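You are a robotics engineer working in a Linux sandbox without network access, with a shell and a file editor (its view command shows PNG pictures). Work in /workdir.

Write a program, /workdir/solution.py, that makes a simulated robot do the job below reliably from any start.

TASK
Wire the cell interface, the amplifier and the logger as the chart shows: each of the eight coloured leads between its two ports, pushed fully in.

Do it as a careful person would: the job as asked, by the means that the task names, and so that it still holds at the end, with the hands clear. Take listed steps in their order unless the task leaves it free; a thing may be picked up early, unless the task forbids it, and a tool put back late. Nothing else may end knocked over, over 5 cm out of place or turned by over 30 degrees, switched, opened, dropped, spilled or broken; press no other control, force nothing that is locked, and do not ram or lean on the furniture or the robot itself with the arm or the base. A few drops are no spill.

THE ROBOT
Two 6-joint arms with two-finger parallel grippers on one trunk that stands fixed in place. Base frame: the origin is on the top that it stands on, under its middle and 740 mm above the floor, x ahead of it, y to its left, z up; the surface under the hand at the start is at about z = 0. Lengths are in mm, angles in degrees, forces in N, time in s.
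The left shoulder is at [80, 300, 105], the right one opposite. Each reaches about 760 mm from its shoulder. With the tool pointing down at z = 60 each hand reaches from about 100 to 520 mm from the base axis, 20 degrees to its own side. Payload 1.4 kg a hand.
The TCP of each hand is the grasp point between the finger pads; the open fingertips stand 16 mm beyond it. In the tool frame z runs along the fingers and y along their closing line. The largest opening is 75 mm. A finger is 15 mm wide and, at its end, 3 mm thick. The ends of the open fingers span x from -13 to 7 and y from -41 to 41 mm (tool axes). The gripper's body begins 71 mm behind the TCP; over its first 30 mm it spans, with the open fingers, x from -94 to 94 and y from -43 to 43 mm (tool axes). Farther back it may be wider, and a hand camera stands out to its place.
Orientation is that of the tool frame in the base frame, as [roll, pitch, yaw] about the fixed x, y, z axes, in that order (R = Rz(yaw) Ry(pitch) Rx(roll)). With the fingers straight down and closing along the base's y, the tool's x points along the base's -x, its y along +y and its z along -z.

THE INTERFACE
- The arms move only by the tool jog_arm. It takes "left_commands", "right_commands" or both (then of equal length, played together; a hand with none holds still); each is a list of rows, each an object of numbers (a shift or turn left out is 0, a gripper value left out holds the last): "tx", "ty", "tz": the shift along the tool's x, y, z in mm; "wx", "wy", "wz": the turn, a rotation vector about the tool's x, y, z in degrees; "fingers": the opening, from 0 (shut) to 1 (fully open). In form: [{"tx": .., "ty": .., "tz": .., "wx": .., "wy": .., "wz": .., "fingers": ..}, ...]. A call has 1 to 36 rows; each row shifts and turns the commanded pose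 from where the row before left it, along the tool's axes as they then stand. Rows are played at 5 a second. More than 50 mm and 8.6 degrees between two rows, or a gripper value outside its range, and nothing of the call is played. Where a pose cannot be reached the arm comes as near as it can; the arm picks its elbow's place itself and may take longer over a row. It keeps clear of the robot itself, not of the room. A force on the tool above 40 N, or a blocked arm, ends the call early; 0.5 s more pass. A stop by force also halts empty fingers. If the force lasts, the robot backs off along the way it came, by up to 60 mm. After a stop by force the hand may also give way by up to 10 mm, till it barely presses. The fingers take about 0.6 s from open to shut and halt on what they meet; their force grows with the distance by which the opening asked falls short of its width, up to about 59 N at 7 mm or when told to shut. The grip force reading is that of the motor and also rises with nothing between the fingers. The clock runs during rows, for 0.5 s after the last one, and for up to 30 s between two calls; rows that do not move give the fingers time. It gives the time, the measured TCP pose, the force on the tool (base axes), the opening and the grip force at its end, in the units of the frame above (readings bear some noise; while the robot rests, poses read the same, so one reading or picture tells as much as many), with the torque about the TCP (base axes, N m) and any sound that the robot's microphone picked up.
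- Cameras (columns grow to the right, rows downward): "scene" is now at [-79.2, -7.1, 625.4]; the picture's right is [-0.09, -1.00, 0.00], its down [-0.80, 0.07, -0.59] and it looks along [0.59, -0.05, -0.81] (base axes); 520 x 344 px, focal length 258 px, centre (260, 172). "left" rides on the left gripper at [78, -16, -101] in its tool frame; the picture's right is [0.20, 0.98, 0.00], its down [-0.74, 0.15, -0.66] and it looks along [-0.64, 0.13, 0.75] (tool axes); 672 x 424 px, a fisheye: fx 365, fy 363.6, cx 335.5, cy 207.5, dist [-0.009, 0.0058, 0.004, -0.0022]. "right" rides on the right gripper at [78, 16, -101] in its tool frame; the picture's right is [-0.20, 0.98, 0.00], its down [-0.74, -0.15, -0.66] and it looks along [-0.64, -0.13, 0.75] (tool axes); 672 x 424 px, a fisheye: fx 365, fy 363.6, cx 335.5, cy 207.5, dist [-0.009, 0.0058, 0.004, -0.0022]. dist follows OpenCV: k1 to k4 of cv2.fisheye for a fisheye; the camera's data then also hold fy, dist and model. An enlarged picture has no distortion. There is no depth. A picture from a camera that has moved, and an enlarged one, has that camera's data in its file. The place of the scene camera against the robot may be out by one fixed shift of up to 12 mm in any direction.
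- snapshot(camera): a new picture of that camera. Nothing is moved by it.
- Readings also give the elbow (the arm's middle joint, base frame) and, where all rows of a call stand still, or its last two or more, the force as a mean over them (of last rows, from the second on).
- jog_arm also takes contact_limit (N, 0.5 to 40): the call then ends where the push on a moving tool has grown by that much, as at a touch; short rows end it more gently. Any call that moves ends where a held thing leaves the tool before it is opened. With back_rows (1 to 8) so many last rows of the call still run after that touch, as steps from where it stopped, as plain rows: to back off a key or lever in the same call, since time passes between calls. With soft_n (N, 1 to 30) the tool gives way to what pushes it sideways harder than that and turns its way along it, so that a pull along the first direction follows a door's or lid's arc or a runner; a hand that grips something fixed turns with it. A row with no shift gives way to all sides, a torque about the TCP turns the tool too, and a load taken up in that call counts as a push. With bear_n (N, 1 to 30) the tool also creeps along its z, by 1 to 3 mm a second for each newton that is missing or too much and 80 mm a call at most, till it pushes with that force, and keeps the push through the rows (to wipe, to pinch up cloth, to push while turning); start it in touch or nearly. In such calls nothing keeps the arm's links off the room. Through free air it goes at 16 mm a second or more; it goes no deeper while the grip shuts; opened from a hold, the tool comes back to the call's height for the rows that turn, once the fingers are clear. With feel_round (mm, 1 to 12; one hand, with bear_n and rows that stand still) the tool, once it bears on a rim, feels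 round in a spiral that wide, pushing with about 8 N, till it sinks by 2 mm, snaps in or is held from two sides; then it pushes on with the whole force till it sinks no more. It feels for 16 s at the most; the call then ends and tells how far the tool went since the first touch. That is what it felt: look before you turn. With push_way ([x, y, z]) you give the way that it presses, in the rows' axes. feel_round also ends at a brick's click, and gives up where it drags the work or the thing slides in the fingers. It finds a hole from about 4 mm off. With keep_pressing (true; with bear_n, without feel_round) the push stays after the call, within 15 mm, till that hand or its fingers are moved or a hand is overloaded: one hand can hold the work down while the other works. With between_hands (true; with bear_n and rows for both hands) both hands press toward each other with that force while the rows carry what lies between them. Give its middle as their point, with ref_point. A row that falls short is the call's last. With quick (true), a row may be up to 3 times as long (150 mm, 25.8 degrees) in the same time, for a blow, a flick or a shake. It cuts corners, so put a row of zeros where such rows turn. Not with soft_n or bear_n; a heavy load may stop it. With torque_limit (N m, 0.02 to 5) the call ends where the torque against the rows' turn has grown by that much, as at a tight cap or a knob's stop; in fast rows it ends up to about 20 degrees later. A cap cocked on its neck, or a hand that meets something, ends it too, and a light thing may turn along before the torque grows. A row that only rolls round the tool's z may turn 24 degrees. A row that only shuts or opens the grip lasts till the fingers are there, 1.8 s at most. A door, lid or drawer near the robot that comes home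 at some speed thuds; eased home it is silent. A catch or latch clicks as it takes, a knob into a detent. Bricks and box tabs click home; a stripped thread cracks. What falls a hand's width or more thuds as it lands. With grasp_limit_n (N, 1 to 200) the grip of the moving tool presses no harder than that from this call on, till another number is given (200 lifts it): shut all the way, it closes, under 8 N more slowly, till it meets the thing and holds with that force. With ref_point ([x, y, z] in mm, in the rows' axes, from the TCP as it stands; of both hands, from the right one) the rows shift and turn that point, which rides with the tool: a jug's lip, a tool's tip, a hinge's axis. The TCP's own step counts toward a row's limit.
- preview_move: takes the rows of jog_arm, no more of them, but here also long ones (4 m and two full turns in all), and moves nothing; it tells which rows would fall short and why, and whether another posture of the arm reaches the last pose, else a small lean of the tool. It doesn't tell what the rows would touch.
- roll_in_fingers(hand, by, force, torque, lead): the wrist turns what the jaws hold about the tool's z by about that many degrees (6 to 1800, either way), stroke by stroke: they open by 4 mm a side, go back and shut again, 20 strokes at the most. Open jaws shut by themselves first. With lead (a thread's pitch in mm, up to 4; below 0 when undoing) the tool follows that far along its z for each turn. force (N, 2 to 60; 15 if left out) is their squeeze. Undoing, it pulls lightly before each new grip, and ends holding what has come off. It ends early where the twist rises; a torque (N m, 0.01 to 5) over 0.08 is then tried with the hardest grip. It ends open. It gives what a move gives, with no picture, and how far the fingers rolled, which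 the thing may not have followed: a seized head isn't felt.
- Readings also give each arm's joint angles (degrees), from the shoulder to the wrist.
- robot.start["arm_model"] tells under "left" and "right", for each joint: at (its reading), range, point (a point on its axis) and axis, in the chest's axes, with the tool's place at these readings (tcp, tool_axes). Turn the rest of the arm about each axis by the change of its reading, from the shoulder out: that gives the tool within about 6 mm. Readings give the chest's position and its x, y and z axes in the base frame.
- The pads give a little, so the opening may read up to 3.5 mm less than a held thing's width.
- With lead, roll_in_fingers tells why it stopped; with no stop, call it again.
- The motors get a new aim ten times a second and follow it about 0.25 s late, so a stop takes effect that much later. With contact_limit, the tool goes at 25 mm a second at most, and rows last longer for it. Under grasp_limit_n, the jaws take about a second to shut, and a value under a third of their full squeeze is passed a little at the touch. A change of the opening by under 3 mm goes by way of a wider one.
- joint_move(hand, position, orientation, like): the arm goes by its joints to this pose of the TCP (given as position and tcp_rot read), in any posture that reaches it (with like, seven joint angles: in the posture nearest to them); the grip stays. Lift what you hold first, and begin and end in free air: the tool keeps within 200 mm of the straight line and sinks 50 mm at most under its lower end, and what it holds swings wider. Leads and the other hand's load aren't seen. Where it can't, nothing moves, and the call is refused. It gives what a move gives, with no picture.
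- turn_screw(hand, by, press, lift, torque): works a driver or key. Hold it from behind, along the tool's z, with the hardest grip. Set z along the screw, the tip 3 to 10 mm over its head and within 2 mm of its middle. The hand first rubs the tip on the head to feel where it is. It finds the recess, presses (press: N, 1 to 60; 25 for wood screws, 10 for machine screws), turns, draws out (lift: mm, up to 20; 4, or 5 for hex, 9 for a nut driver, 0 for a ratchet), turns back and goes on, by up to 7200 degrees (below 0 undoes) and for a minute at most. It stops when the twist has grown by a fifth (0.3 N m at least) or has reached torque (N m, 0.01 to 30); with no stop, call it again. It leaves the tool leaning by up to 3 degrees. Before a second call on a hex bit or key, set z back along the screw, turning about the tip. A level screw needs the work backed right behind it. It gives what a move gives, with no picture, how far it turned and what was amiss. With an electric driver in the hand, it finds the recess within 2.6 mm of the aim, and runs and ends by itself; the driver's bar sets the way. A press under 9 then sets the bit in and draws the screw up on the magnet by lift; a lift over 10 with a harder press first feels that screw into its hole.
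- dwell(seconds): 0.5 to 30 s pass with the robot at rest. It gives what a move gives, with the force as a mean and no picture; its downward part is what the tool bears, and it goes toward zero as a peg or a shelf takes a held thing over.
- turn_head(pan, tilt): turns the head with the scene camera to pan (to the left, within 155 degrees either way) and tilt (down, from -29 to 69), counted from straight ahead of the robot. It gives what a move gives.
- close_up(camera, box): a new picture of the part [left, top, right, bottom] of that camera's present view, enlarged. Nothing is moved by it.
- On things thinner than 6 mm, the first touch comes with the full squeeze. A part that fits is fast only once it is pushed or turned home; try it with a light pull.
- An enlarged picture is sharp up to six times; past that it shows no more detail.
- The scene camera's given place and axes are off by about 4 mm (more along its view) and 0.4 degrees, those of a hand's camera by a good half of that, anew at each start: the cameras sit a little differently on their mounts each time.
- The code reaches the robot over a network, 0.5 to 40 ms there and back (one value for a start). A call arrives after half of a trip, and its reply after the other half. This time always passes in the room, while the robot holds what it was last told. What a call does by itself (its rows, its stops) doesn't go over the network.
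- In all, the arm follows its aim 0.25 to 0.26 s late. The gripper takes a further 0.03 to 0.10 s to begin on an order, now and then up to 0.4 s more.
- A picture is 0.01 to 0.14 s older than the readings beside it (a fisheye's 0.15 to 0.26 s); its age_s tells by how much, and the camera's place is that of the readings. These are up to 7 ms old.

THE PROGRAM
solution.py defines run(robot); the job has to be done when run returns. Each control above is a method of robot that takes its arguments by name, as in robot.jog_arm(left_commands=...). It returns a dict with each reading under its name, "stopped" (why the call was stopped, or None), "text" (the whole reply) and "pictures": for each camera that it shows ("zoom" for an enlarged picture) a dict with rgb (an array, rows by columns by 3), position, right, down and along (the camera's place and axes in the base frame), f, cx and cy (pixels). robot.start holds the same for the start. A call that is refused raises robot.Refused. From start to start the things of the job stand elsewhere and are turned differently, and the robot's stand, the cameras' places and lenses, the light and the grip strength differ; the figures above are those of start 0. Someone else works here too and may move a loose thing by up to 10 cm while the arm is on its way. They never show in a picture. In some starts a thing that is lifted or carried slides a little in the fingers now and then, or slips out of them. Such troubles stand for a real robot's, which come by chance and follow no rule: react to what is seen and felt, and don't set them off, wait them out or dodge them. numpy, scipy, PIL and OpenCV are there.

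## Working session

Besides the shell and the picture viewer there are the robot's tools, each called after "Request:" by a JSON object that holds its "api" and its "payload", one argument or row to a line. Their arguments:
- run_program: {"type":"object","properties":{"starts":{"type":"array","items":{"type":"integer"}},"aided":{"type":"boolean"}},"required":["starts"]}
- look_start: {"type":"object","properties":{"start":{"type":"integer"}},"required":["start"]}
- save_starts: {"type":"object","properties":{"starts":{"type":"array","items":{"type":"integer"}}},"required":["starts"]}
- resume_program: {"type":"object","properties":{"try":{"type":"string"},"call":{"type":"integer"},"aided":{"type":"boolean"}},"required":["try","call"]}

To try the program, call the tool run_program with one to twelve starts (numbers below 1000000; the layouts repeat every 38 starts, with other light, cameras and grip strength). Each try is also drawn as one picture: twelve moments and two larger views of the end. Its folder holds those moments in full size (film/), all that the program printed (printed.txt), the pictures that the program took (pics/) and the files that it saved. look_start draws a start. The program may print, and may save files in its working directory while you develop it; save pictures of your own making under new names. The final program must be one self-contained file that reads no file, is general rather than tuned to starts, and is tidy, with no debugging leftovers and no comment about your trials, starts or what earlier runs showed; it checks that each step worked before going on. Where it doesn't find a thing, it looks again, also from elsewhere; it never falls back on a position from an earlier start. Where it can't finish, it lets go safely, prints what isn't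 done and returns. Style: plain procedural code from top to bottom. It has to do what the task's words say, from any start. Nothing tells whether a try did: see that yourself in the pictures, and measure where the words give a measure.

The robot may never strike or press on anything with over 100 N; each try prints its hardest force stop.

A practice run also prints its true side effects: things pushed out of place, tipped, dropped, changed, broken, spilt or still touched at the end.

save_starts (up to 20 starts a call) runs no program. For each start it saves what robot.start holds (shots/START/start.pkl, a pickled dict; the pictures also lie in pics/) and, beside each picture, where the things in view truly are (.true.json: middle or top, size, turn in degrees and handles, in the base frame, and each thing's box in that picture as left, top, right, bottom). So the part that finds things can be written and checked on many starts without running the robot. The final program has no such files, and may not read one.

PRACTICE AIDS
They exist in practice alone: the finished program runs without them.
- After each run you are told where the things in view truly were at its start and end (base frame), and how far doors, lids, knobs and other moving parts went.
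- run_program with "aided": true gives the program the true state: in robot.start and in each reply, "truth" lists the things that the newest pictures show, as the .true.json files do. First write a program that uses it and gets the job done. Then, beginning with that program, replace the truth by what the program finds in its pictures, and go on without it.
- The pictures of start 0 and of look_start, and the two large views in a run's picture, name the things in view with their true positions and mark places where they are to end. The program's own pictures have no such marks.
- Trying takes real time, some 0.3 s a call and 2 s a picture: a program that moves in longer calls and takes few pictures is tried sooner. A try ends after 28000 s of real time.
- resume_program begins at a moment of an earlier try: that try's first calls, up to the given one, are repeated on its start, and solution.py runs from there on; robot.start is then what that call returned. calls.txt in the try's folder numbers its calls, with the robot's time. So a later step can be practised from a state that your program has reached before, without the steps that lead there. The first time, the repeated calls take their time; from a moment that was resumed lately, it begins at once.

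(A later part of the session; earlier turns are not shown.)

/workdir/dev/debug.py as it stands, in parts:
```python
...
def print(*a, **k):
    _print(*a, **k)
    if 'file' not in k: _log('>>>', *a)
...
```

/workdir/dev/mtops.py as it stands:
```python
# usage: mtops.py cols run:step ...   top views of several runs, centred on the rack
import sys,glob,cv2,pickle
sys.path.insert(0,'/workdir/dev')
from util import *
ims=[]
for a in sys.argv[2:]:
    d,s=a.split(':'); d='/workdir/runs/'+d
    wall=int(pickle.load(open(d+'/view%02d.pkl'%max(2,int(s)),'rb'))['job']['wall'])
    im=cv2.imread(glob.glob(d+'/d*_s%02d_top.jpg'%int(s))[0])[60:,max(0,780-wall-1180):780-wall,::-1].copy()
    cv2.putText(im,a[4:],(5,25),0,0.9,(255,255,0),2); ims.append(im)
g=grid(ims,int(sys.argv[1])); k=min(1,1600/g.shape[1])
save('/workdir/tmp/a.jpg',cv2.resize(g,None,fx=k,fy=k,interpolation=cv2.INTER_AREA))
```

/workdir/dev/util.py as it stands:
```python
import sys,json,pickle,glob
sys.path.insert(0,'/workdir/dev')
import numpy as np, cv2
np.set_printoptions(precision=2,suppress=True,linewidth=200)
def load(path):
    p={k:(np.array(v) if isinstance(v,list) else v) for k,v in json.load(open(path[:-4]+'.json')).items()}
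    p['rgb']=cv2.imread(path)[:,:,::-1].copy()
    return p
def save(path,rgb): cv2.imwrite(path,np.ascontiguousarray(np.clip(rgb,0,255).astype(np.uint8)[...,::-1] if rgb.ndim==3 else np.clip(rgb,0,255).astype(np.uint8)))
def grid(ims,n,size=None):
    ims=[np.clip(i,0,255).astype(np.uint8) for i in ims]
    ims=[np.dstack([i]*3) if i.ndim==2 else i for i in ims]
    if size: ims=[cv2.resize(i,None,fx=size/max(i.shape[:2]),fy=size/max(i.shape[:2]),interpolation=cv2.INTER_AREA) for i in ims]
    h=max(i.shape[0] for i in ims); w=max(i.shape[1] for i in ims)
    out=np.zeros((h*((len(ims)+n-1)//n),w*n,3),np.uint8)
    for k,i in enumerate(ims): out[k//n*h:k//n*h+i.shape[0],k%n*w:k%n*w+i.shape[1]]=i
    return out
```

```bash
cd /workdir && cat parts/p6_plan.py
```

```text
# ---------------------------------------------------------------- choosing the next step

PLUGGING_GRASPS = [(twist, LEAN) for twist in (0, 12, -12, 24, -24)]
ANY_GRASPS = [(twist + back, lean) for twist in (0, 14, -14, 28, -28) for lean in (LEAN, 22, 4) for back in (0, 180)]
CABLE_GRASPS = [(twist + back, lean) for twist in (0, 25, -25, 50, -50) for lean in (LEAN, 22, 4) for back in (0, 180)]
OUT_OF_REACH = 12   # the steps that are counted for a plug that no hand can take
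HANGING = 8   # what a lead that hangs from a port counts, where a loose one counts 1


def stagings(job, blocks, port):
    """For each hand that can plug into a port, the pose before that port to which it brings the plug."""
    T, found = port_pose(job.belief, port), {}
    for hand, back in product(SIDE, (18, 12, 6)):
        outer, inner = (at_depth(T, *place) @ inverse(USUAL_GRIP) for place in ((-back - 6, 12), (FULL_DEPTH + 12, 0)))
        if reach_joints(job, hand, inner) is not None and fits(job, blocks, hand, [outer], hand_balls(hand, 24, None)):
            found.setdefault(hand, at_depth(T, -back, 12))
    return found


def from_panels(job, points):
    """How far points lie in front of the rack."""
    beyond = [abs(apply(inverse(port_pose(job.belief, (box, 0))), points) - box_span(box).mean(0))
              - np.diff(box_span(box), axis=0) / 2 for box in range(3)]
    return np.linalg.norm(np.maximum(beyond, 0)[..., :2], axis=-1).min(0)


def anchor_of(job, colour):
    """The bend of a lead behind its plug that is already in; None if neither is."""
    return next((apply(seat_pose(job, port), BEND) for port in CHART[colour] if port in job.seated), None)


def from_anchor(case, point):
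    return np.inf if case.anchor is None else np.linalg.norm(point - case.anchor)


def other_leads(job, table, colour):
    """A map of what is in the way. Leads that hang from a port count far more: one that is caught drags its box."""
    others = {name: lead for name, lead in table.leads.items() if name != colour}
    hanging = sum(lead * (name in job.seated.values()) for name, lead in others.items())
    eye, spots = table.view['pose'][:3, 3], TABLE - TABLE[0, 0]
    beneath = [sample(hanging, (spots + (TABLE - eye) * (z - HALF) / (eye[2] - z))[..., 1::-1])
               for z in range(3, 44, 5)]
    return sum(others.values()) + HANGING * np.max(beneath, 0)


def under_fingers(others, plug, twist):
    """The values of a map along the pin of a plug, and where the fingers come down on it."""
    pin = apply(plug, points_of(np.arange(14, 33, 2), steps(3, 3), [0]))
    return on_table(others, np.r_[pin, apply(plug @ pose(turn(z=twist)), points_of(steps(12, 2), steps(18, 3), [0]))])


def hemmed_in(others, plug):
    """The share of the room for the fingers at a plug that hanging leads take up."""
    return (under_fingers(others, plug, 0) > HANGING / 2).mean()


def best_grasp(job, case, hand, plug, grasps):
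    """The cost, twist and lean of the best grasp: clear of other leads, and unlike those that failed here.

    None if the hand has no room.
    """
    failed = [step.grasp for step in job.failed
              if step.hand == hand and np.linalg.norm(step.thing.pose[:3, 3] - plug[:3, 3]) < 20]
    costs = []
    for twist, lean in grasps:
        likeness = sum(0.6 + np.exp(-np.hypot(wrapped(twist - old[0]), lean - old[1]) / 25) for old in failed)
        costs.append((700 * under_fingers(case.others, plug, twist).mean() + 160 * likeness
                      + 2 * abs(wrapped(twist, 90)) + 0.1 * abs(twist) + 0.3 * (LEAN - lean), twist, lean))
    return next((grasp for grasp in sorted(costs) if can_grasp(job, case.blocks, hand, plug, *grasp[1:])), None)


def unease(job, case, places, ahead=(0, 15)):
    """What it costs for a plug to lie at each of the places: other leads, the rack, the robot and the table's ends.

    ahead: how much farther on it may come to lie.
    """
    x, y, _ = middles = np.array([place[:3, 3] for place in places]).T
    crowd = np.mean([on_table(case.crowd, [apply(place, [far, 0, 0]) for place in places]) for far in ahead], axis=0)
    too_near = [110 - from_panels(job, middles.T), 190 - x, 190 - np.hypot(x - 60, abs(y) - 300),
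                abs(y - job.wall - 600) - 440]
    return 600 * crowd + [3, 1.5, 2, 2] @ np.maximum(too_near, 0)


def place_round(pivot, way, distance):
    """The pose of the far plug of a lead that comes out of a port, bends at the pivot and runs off this way."""
    return level_pose([*pivot[:2], HALF] + distance * turn(z=way)[:, 0], np.sign(way) * min(abs(way) - 35, 100))


def laying_places(job, case, pivot):
    """Where a hand may lay the far plug of a lead that comes from the pivot, and the costs."""
    sides, ways, distances = points_of([1, -1], np.arange(84, 156, 7), np.arange(165, 286, 30)).T
    places = [place_round(pivot, way, distance) for way, distance in zip(sides * ways, distances)]
    return places, unease(job, case, places) + np.maximum(0, 225 - distances)


def landing_places(job, case, first, second):
    """Where a lead that goes into its first port may let its far plug down, and the costs.

    The stiff lead sets the distance. On its way to the second port it should not cross itself before the camera.
    """
    pivot, on = apply(seat_pose(job, first), BEND), (seat_pose(job, second) - seat_pose(job, first))[1, 3]
    ways = points_of([1, -1], np.arange(84, 137, 4)).prod(1)
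    places = [place_round(pivot, way, 183 + 0.8 * abs(way)) for way in ways]
    return places, unease(job, case, places, (-25, 0, 30)) + 250 * (ways * on < 0) * (abs(on) < 150)


def steps_to_go(job, blocks, plug, takers):
    """About how many steps it takes till one of the takers can take a plug at this pose for plugging."""
    for count, (hands, grasps) in enumerate(((takers, PLUGGING_GRASPS), (takers, ANY_GRASPS), (SIDE, ANY_GRASPS))):
        if any(can_grasp(job, blocks, hand, plug, *grasp) for grasp in grasps for hand in hands):
            return count
    return OUT_OF_REACH


def best_place(job, blocks, places, costs, takers, step_cost, allowed):
    """The cost and the pose of the best allowed place, with step_cost for each further step that is to be expected."""
    costs, best = costs + job.chance.uniform(0, 5, len(places)), (np.inf, None)
    for index in costs.argsort():
        cost = costs[index] if costs[index] < best[0] and allowed(places[index]) else np.inf
        for off, ahead in ((0, 35), (-25, 10), (25, 10), (0, 0), (0, -25)):
            if cost < best[0]:
                likely = places[index] @ pose(turn(z=off), [ahead, off, 0])
                cost += step_cost / 5 * steps_to_go(job, blocks, likely, takers)
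        if cost < best[0]:
            best = cost, places[index]
    return best


def can_lay(job, blocks, hand, grip, spot):
    T = spot @ inverse(grip)
    return fits(job, blocks, hand, [T, hover(T)], hand_balls(hand, 28, None), 10)


def can_land(job, hand, landing):
    """Whether a hand can let the far end of a lead down at this pose."""
    x, y, _ = apply(landing, [60, 0, 0])
    return (150 < np.hypot(x - 60, y - 300 * SIDE[hand]) < 580 and x > 140 and abs(y - job.wall - 600) < 540
            and from_panels(job, [landing[:3, 3]])[0] > 60)


def new_step(cost, hand, thing, grasp, goal, pick=pick_plug, port=None, landing=None, low=False):
    """A hand picks a thing and takes it to the pose goal: high or low over the table, and from there into a port."""
    return SimpleNamespace(cost=cost + grasp[0] + 800 * max(0, 1.65 - thing.score), hand=hand, thing=thing,
                           grasp=grasp[1:], goal=goal, pick=pick, port=port, landing=landing, low=low)


def snared(job, case, plug):
    """Whether a plug lies among hanging leads, so that one of them may get between the fingers."""
    return hemmed_in(case.others, plug.pose) > 0.2 and job.moves[case.colour] < 4


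def best_landing(job, case, port, hand):
    """The cost and the pose of the best place for the far plug, if a hand takes the first one to this port."""
    if case.anchor is not None:
        return 0, None
    second, = set(case.ports) - {port}
    return best_place(job, case.blocks, *landing_places(job, case, port, second), case.ports[second], 300,
                      lambda T: can_land(job, hand, T))


def plugging_steps(job, case):
    """The ways to take a plug straight to one of its ports."""
    for plug, (port, hand) in product(case.plugs, case.landings):
        grasp = None if snared(job, case, plug) else best_grasp(job, case, hand, plug.pose, PLUGGING_GRASPS)
        if grasp is not None:
            cost, landing = case.landings[port, hand]
            yield new_step(cost - case.least, hand, plug, grasp, case.ports[port][hand], port=port, landing=landing)


def moving_steps(job, case):
    """The ways to take a plug up only to lay it, or the lead's other end, where it can be taken for plugging.

    A snared plug is only shifted a little.
    """
    other_end, moves = pose(turn(z=180), [-SPAN - 80, 0, 0]), job.moves[case.colour]
    for plug, hand in product(case.plugs, SIDE):
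        grasp, low = best_grasp(job, case, hand, plug.pose, ANY_GRASPS), snared(job, case, plug)
        if grasp is None:
            continue
        grip = grip_after(plug.pose, grasp[1], grasp_pose(plug.pose, *grasp[1:]))
        flown = case.anchor is None and not low
        if low:
            places = [shifted(plug.pose, 40 * turn(z=way)[:, 0]) for way in range(0, 360, 30)]
            costs = unease(job, case, places) / 3
        elif flown:
            places = [level_pose([x, y, HALF], side * heading) for x, y, side, heading
                      in points_of([190, 230, 270], steps(400, 50), [1, -1], [90, 75])]
            costs = unease(job, case, places) + 0.5 * unease(job, case, [T @ other_end for T in places])
        else:
            places, costs = laying_places(job, case, case.anchor)

        def allowed(goal):
            return ((case.anchor is None or np.linalg.norm(apply(goal, BEND) - case.anchor) < SPAN - 15)
                    and (not flown or can_land(job, hand, goal @ other_end))
                    and can_lay(job, case.blocks, hand, grip, goal))

        for end in [np.eye(4), other_end] if flown else [np.eye(4)]:
            cost, place = best_place(job, case.blocks, places, costs, case.takers, 50 if low else 500 * (1 + moves),
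                                     lambda T: allowed(T @ end))
            if place is not None:
                yield new_step(cost + 100 * moves, hand, plug, grasp, place @ end, low=low,
                               landing=place @ end @ other_end if flown else None)


def loose_ends(case):
    """The points of a lead that are in view and nearest to its loose plugs."""
    points = TABLE[case.lead > 0]
    ends = [np.median(points, 0) if case.anchor is None else case.anchor]
    for _ in case.ports:
        distances = np.linalg.norm(points - ends[-1], axis=1)
        ends.append(points[np.argmax(distances * (distances < SPAN + 120))])
    return ends[1:]


def pinches(case, end):
    """Poses on a cable where it lies free on the table, headed toward one end of it and not far from there."""
    points = TABLE[case.lead > 0]
    lengths = np.linalg.norm(points - end, axis=1)
    for index in lengths.argsort()[:np.sum(lengths < 190):70]:
        cable = cable_at(case.lead, level_pose(points[index], bearing(end - points[index])))
        if cable is not None and not hemmed_in(case.others, cable) and from_anchor(case, points[index]) > 110:
            yield cable


def drawing_steps(job, case):
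    """The ways to draw a plug into the open by its cable."""
    if not case.lead.any() or job.moves[case.colour] > 7:
        return
    for end in loose_ends(case):
        for cable, hand in product(pinches(case, end), SIDE):
            grasp, length = best_grasp(job, case, hand, cable, CABLE_GRASPS), np.linalg.norm(end - cable[:3, 3])
            goals = [shifted(cable, far * turn(z=way)[:, 0]) for far, way in product((70, 130), range(0, 360, 24))]
            goals = [goal for goal in goals if np.linalg.norm(end - goal[:3, 3]) > length + 35
                     and from_anchor(case, goal[:3, 3]) <= from_anchor(case, cable[:3, 3])]
            if grasp is None or not goals:
                continue
            grip = inverse(grasp_pose(cable, *grasp[1:])) @ cable
            places = [level_pose(goal[:3, 3], bearing(end - goal[:3, 3])) @ pose(place=[length, 0, 0])
                      for goal in goals]

            def goal_for(place):
                return pose(cable[:3, :3], apply(place, [-length, 0, 0]))

            costs = unease(job, case, places) / 3 + unease(job, case, goals) / 6
            cost, place = best_place(job, case.blocks, places, costs, case.takers, 20, lambda T: all(
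                can_lay(job, case.blocks, hand, grip, spot) for spot in (goal_for(T), (goal_for(T) + cable) / 2)))
            if place is not None:
                yield new_step(cost + 100 * job.moves[case.colour] + length / 2, hand,
                               SimpleNamespace(colour=case.colour, pose=cable, score=2), grasp, goal_for(place),
                               pick=pick_cable, low=True)


def far_end_of(case, plug):
    """About where the bend at the other end of a plug's lead is."""
    if case.anchor is not None:
        return case.anchor
    if len(case.plugs) == 2 and case.plugs[1].score > 1.55:
        return apply(case.plugs[case.plugs[0] is plug].pose, BEND)
    ways = np.r_[TABLE[case.lead > 0], [apply(plug.pose, BEND)]] - plug.pose[:3, 3]
    distances = np.linalg.norm(ways, axis=1)
    farthest = np.argmax(distances * (distances < SPAN + 110))
    return plug.pose[:3, 3] + ways[farthest] * max(0.88, 220 / distances[farthest])


def case_of(job, table, searched, colour):
    """All that bears on the next step with a lead. Its takers are the hands that can well plug it in."""
    blocks, others = obstacles(job), other_leads(job, table, colour)
    ports = {port: stagings(job, blocks, port) for port in CHART[colour] if port not in job.seated}
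    case = SimpleNamespace(colour=colour, lead=table.leads[colour], plugs=find_plugs(job, searched, colour),
                           anchor=anchor_of(job, colour), ports=ports, blocks=blocks, others=others,
                           crowd=cv2.GaussianBlur(others, (0, 0), 22))
    case.landings = {(port, hand): best_landing(job, case, port, hand) for port in ports for hand in ports[port]}
    case.least = min((cost for cost, _ in case.landings.values()), default=0)
    case.takers = sorted({hand for (_, hand), (cost, _) in case.landings.items() if cost <= case.least + 500})
    return case


def turns_of(job, table):
    """For each unfinished lead, a cost that sets its turn.

    One that is begun or was moved comes first, then those nearest to the rack, where the finished ones will hang.
    One that lies across another goes before it, since it would be rolled away.
    """
    turns = {colour: 150 * job.failures[colour] for colour in unfinished(job)}
    loose = [colour for colour in turns if anchor_of(job, colour) is None]
    for colour in loose:
        ahead = np.average(TABLE[..., 0], weights=table.leads[colour] + 1e-9)
        turns[colour] += 1000 if job.moves[colour] else 4000 - 5 * ahead
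    for lower, upper in permutations(loose, 2):
        if lies_under(table, lower, upper):
            turns[lower] += 250
            turns[upper] -= 250
    return turns


def choose_step(job, table, searched):
    """The best step, with the plugs taken from the map searched; None if there is none."""
    turns, best = turns_of(job, table), SimpleNamespace(cost=np.inf)
    for colour in sorted(turns, key=turns.get):
        if turns[colour] > best.cost:
            break
        case = case_of(job, table, searched, colour)
        to_go = min([OUT_OF_REACH] + [steps_to_go(job, case.blocks, plug.pose, case.takers) for plug in case.plugs])
        drawing = -700 if to_go == OUT_OF_REACH else 1500 if case.anchor is None else 700
        for extra, ways in ((0, plugging_steps), (0 if to_go else 200, moving_steps), (drawing, drawing_steps)):
            least = turns[colour] + case.least + extra
            for step in ways(job, case) if least < best.cost else ():
                step.cost += least + job.chance.uniform(0, 1 + 60 * job.failures[colour])
                step.case, best = case, min(best, step, key=lambda step: step.cost)
    return best if best.cost < np.inf else None


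# ---------------------------------------------------------------- the job

# The looks that calibrate an arm: the port, the tool's heading and lean, and the camera's distance.
SIGHTS = {'left': [((INTERFACE, 3), -10, 42, 290), ((INTERFACE, 2), 0, 35, 270), ((INTERFACE, 0), 35, 42, 190),
                   ((AMPLIFIER, 1), -40, 30, 190), ((AMPLIFIER, 3), 0, 45, 190)],
          'right': [((AMPLIFIER, 4), 15, 42, 290), ((LOGGER, 0), 0, 35, 250), ((LOGGER, 0), -30, 42, 190),
                    ((AMPLIFIER, 6), 40, 30, 190), ((AMPLIFIER, 3), 0, 45, 190)]}


def get_ready(job):
    """Lifts both arms out of the head's view, and finds the cameras' mounts, the wall and the boxes."""
    for hand in SIDE:
        raised = tool_pose(job.aim[hand][:3, 3] + [-20, 0, 65], 0, 20)
        path = sweep(hand, [joints_for(hand, job.aim[hand]), joints_for(hand, raised), RAISED], 42)
        play(job, hand, [forward(hand, q) for q in path], 48, FULL_OPENING)
        measure_mount(job, hand)
        play(job, hand, [forward(hand, q) for q in sweep(hand, [RAISED, PARKED], 42)], 48)
    for view in head_views(job):
        boxes = find_boxes(view)
        if boxes:
            break
    else:
        raise Trouble('the three boxes were not found')
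    for box, T in boxes.items():
        place_box(job, box, T)
    for box, T in boxes.items():
        seen, information, _ = fit_edges(view, T, disc_outline(range(PORTS[box])), (4, 3, 2, 2), (15, 15, 15, 1, 1, 5))
        learn(job, view, (box, 0), seen, information)
    job.wall = find_wall(view)


def calibrate(job, hand):
    """Looks at ports from several postures, the first from afar, to learn how the arm is off its readings."""
    first = True
    for port, heading, lean, distance in SIGHTS[hand]:
        ahead = np.array([78, 0, -101]) + distance * np.array([-0.39, 0, 0.92])
        T = tool_pose(port_pose(job.belief, port)[:3, 3], heading, lean) @ pose(place=-ahead)
        if not fits(job, obstacles(job), hand, [T], hand_balls(hand, 0, None), 25):
            continue
        try:
            travel(job, hand, [T], 0)
            picture = hand_view(job, hand, ahead, 200 if first else 160)
            seen = sight_port(job, picture, port, port_pose(job.belief, port), 39 if first else 10, least=0.7)
            learn(job, picture, port, *seen[:2])
            first = False
        except Trouble as trouble:
            print(f'calibrating the {hand} arm: {trouble}')
    park(job, hand)
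    if first:
        raise Trouble(f'the {hand} hand does not see the panels')


def withdraw(job, hand):
    """Opens the fingers, lifts the hand clear and parks it."""
    if job.reply[hand + '_gripper_width'] < 20:
        set_fingers(job, hand, 24)
    job.grip[hand] = None
    for lift, outward in ((0, 0), (20, -10), (0, 50), (40, -20), (40, 50), (60, -30)):
        try:
            T = where(job, hand)
            shift = turn(z=outward_of(hand, T[:3, 3])) @ [outward, 0, lift]
            if outward or T[2, 3] < 80:
                move(job, hand, [shifted(hover(T), shift)], 14, rest=0, free=False)
            park(job, hand)
            break
        except Trouble as trouble:
            print(f'parking the {hand} arm: {trouble}')
    else:
        raise Trouble(f'the {hand} arm cannot be parked')
    while job.lessons:
        learn(job, *job.lessons.pop())


def put_back(job, step, pivot):
    """Lays the held plug at a free place, or else on the table close by.

    One that may have a hanging lead between the fingers goes back to where it came from.
    """
    hand, case, blocks, spot = step.hand, step.case, obstacles(job), step.thing.pose
    if not hemmed_in(case.others, spot):
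        spot = best_place(job, blocks, *laying_places(job, case, pivot), case.takers, 300,
                          lambda T: can_lay(job, blocks, hand, job.grip[hand], T))[1]
    if spot is not None:
        with suppress(Trouble):
            if not step.low:
                bring(job, hand, spot, pivot)
            return lay_down(job, hand, spot)
    held = where(job, hand) @ job.grip[hand]
    for back, share in points_of([0, 30, 60, 100, 150], [1, 0.5, 0]):
        spot = level_pose([held[0, 3] - back, held[1, 3], HALF], share * heading_of(held))
        if can_lay(job, blocks, hand, job.grip[hand], spot) and from_panels(job, [spot[:3, 3]])[0] > 70:
            with suppress(Trouble):
                travel(job, hand, [hover(spot @ inverse(job.grip[hand]))])
                return lay_down(job, hand, spot)


def do_step(job, step):
    colour, hand, pivot = step.case.colour, step.hand, far_end_of(step.case, step.thing)
    try:
        step.pick(job, hand, step.thing, *step.grasp)
        if not step.low:
            bring(job, hand, step.goal, pivot, step.landing)
        pivot = pivot if step.landing is None else apply(step.landing, BEND)
        if step.port is None:
            lay_down(job, hand, step.goal)
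            job.moves[colour] += 1
            job.failures[colour] += 0.3
        else:
            carry(job, hand, [step.goal], 12)
            seat(job, hand, colour, step.port)
            make_sure(job, hand, step.port)
            job.moves[colour] = job.failures[colour] = 0
    except Trouble as trouble:
        print(f'{colour} lead: {trouble}')
        job.failures[colour] += 1
        job.failed.append(step)
        if job.grip[hand] is not None and holds_plug(job, hand):
            put_back(job, step, pivot)
    withdraw(job, hand)


def check_ports(job):
    """Looks at every port once more, and mends what has come loose."""
    blocks = obstacles(job)
    hands = {port: min(stagings(job, blocks, port) or SIDE, key=lambda hand: -SIDE[hand] * seat_pose(job, port)[1, 3])
             for port in job.seated}
    for hand in SIDE:
        for port in sorted(port for port in hands if hands[port] == hand):
            try:
                make_sure(job, hand, port)
            except Trouble as trouble:
                print(f'checking port {port}: {trouble}')
                withdraw(job, hand)
        withdraw(job, hand)


def search_by_hand(job, table):
    """Lets the hands look over the table bit by bit; returns the best step with a plug that they see, or None."""
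    found = []
    for hand, side in SIDE.items():
        for spot in points_of([170, 280], side * np.arange(60, 500, 140), [HALF]):
            with suppress(Trouble):
                picture = look_down(job, hand, spot, outward_of(hand, spot) / 2, 260, FULL_OPENING, 160)
                found.append(choose_step(job, table, map_leads(job, picture)))
        withdraw(job, hand)
    return min(filter(None, found), key=lambda step: step.cost, default=None)


def wire(job):
    """Does one step after the other till all leads are in, or till no step is left or too many have failed."""
    for _ in range(60):
        table = survey(job)
        if not unfinished(job):
            check_ports(job)
            if not unfinished(job):
                return
            continue
        step = choose_step(job, table, table) or search_by_hand(job, table)
        if step is None or len(job.failed) > 24:
            return
        do_step(job, step)


def run(robot):
    start = robot.start
    job = SimpleNamespace(robot=robot, reply=start, aim={hand: read_pose(start, hand) for hand in SIDE},
                          belief=np.zeros(len(FIRST_DOUBT)), doubt=np.diag(np.square(FIRST_DOUBT)), lessons=[],
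                          wall=None, seated={}, checked=set(), grip=dict.fromkeys(SIDE), snapped=False, engaged=False,
                          missed=[], failed=[], failures=Counter(), moves=Counter(), chance=np.random.default_rng(1))
    job.given_mount = {hand: inverse(job.aim[hand]) @ given_pose(start['pictures'][hand]) for hand in SIDE}
    job.mount = dict(job.given_mount)
    try:
        get_ready(job)
        for hand in SIDE:
            calibrate(job, hand)
        wire(job)
    except (Trouble, robot.Refused) as trouble:
        print('stopped:', trouble)
    undone = [colour for colour, ports in CHART.items() if not job.checked.issuperset(ports)]
    print('not done, or not seen to be fully in: ' + ', '.join(undone) if undone else 'all eight leads are fully in')
```

```bash
cd /workdir && python dev/mtops.py 2 054_start170:2 054_start170:5 054_start170:12 054_start170:17 && ls -d */054_start170 2>/dev/null; ls
```

```text
runs/054_start170
data
dev
parts
parts_017
parts_022
parts_036
parts_041
parts_045
parts_051
parts_052
parts_054
parts_pre033
pics
runs
shots
solution.py
start0
tmp
```

View /workdir/tmp/a.jpg

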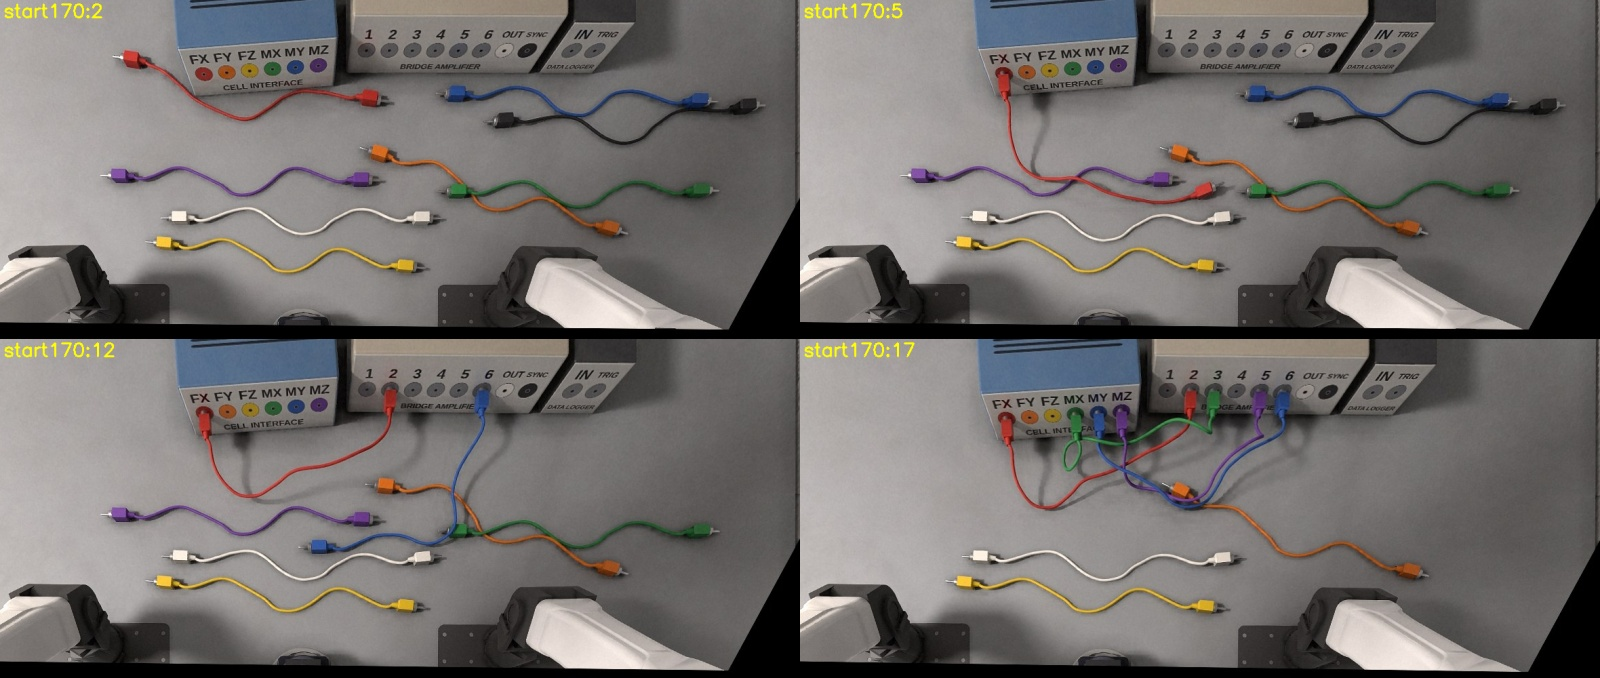

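```bash
cd /workdir && python dev/mtops.py 2 054_start170:11 054_start170:18 054_start170:21 054_start170:25 054_start170:29 054_start170:34; ls runs/054_start170 | head -50; ls runs/054_start170/film
```

```text
calls.txt
d0001.pkl
d0001_s00_measure_mount.jpg
d0002.pkl
d0002_s00_measure_mount.jpg
d0003_s01_top.jpg
d0004.pkl
d0004_s01_calibrate.jpg
d0005.pkl
d0005_s01_calibrate.jpg
d0006.pkl
d0006_s01_calibrate.jpg
d0007.pkl
d0007_s01_calibrate.jpg
d0008.pkl
d0008_s01_calibrate.jpg
d0009.pkl
d0009_s01_calibrate.jpg
d0010_s02_top.jpg
d0011.pkl
d0011_s02_pick_plug.jpg
d0012_s03_top.jpg
d0013.pkl
d0013_s03_pick_plug.jpg
d0014_s04_top.jpg
d0015.pkl
d0015_s04_pick_plug.jpg
d0016.pkl
d0016_s04_sight_both.jpg
d0017.pkl
d0017_s04_sight_both.jpg
d0018.pkl
d0018_s04_sight_both.jpg
d0019.pkl
d0019_s04_inspect.jpg
d0020_s05_top.jpg
d0021.pkl
d0021_s05_pick_plug.jpg
d0022.pkl
d0022_s05_sight_both.jpg
d0023_s06_top.jpg
d0024.pkl
d0024_s06_pick_plug.jpg
d0025_s07_top.jpg
d0026.pkl
d0026_s07_pick_plug.jpg
d0027.pkl
d0027_s07_sight_both.jpg
d0028_s08_top.jpg
d0029.pkl
00_0s.png
01_87s.png
02_185s.png
03_261s.png
04_460s.png
05_644s.png
06_818s.png
07_1015s.png
08_1188s.png
09_1317s.png
10_1454s.png
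11_1635s.png
```

View /workdir/tmp/a.jpg

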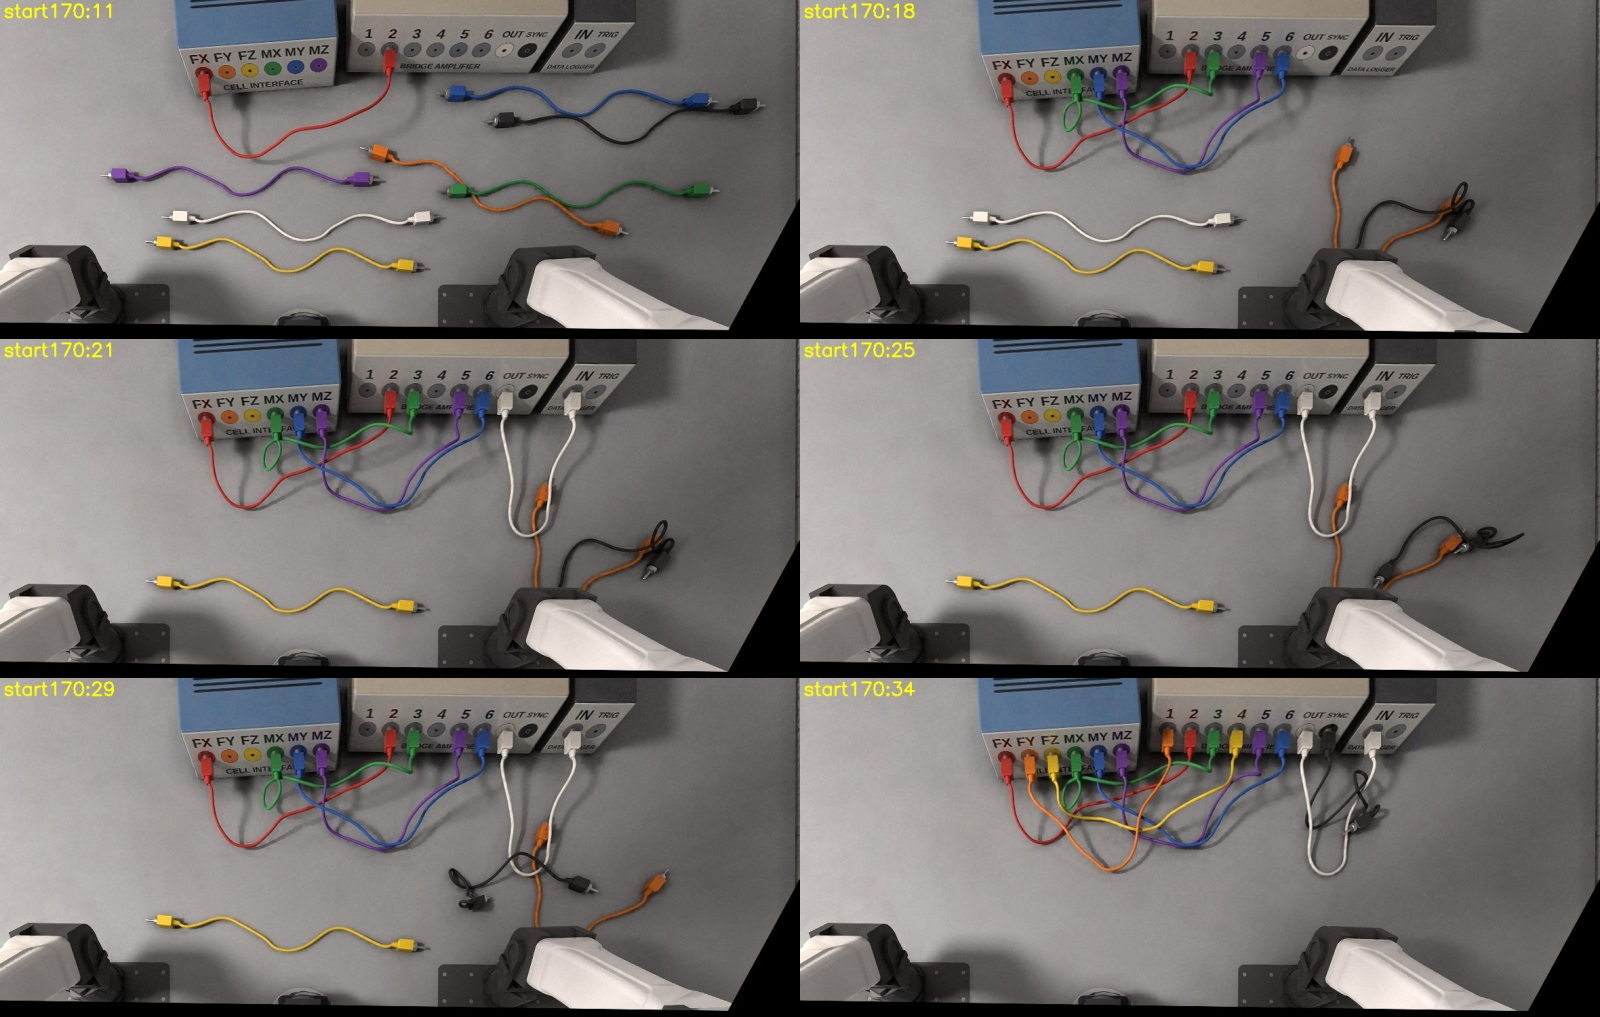

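```bash
cd /workdir && ls runs/054_start170 | grep -E "_s1[1-7]_" | grep -v top; python - <<'E'
import cv2,glob,numpy as np
fs=sorted(glob.glob('runs/054_start170/d*_s1[1237]_*.jpg'))
fs=[f for f in fs if 'top' not in f]
keep=[]
seen=set()
for f in fs:
    k=f.split('_',2)[2] if False else f.split('/')[-1][6:]
    if k in seen: continue
    seen.add(k); keep.append(f)
print(keep)
ims=[]
for f in keep[:12]:
    im=cv2.imread(f); im=cv2.resize(im,(400,int(400*im.shape[0]/im.shape[1])))
    c=np.zeros((300,400,3),np.uint8); c[:min(300,im.shape[0])]=im[:300]
    cv2.putText(c,f.split('/')[-1][:-4],(4,16),0,0.5,(0,255,255),1); ims.append(c)
while len(ims)%4: ims.append(np.zeros_like(ims[0]))
cv2.imwrite('tmp/a.jpg',np.vstack([np.hstack(ims[i:i+4]) for i in range(0,len(ims),4)]))
E
```

```text
d0051_s11_pick_plug.jpg
d0052_s11_sight_both.jpg
d0053_s11_sight_both.jpg
d0054_s11_sight_both.jpg
d0055_s11_inspect.jpg
d0057_s12_pick_plug.jpg
d0058_s12_sight_both.jpg
d0059_s12_sight_both.jpg
d0060_s12_sight_both.jpg
d0061_s12_inspect.jpg
d0063_s13_pick_plug.jpg
d0064_s13_sight_both.jpg
d0065_s13_sight_both.jpg
d0066_s13_sight_both.jpg
d0067_s13_sight_both.jpg
d0068_s13_inspect.jpg
d0070_s14_pick_plug.jpg
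d0071_s14_sight_both.jpg
d0072_s14_sight_both.jpg
d0073_s14_sight_both.jpg
d0074_s14_inspect.jpg
d0076_s15_pick_plug.jpg
d0077_s15_sight_both.jpg
d0078_s15_sight_both.jpg
d0079_s15_sight_both.jpg
d0080_s15_sight_both.jpg
d0081_s15_sight_both.jpg
d0082_s15_sight_both.jpg
d0083_s15_sight_both.jpg
d0084_s15_sight_both.jpg
d0085_s15_sight_both.jpg
d0086_s15_sight_both.jpg
d0087_s15_sight_both.jpg
d0088_s15_sight_both.jpg
d0089_s15_sight_both.jpg
d0090_s15_sight_both.jpg
d0091_s15_sight_both.jpg
d0092_s15_sight_both.jpg
d0093_s15_sight_both.jpg
d0094_s15_sight_both.jpg
d0095_s15_sight_both.jpg
d0096_s15_sight_both.jpg
d0097_s15_sight_both.jpg
d0098_s15_sight_both.jpg
d0099_s15_inspect.jpg
d0101_s16_pick_plug.jpg
d0102_s16_sight_both.jpg
d0103_s16_sight_both.jpg
d0104_s16_sight_both.jpg
d0105_s16_sight_both.jpg
d0106_s16_inspect.jpg
d0108_s17_pick_plug.jpg
d0109_s17_sight_both.jpg
d0110_s17_sight_both.jpg
d0111_s17_sight_both.jpg
['runs/054_start170/d0051_s11_pick_plug.jpg', 'runs/054_start170/d0052_s11_sight_both.jpg', 'runs/054_start170/d0055_s11_inspect.jpg', 'runs/054_start170/d0057_s12_pick_plug.jpg', 'runs/054_start170/d0058_s12_sight_both.jpg', 'runs/054_start170/d0061_s12_inspect.jpg', 'runs/054_start170/d0063_s13_pick_plug.jpg', 'runs/054_start170/d0064_s13_sight_both.jpg', 'runs/054_start170/d0068_s13_inspect.jpg', 'runs/054_start170/d0108_s17_pick_plug.jpg', 'runs/054_start170/d0109_s17_sight_both.jpg']
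```

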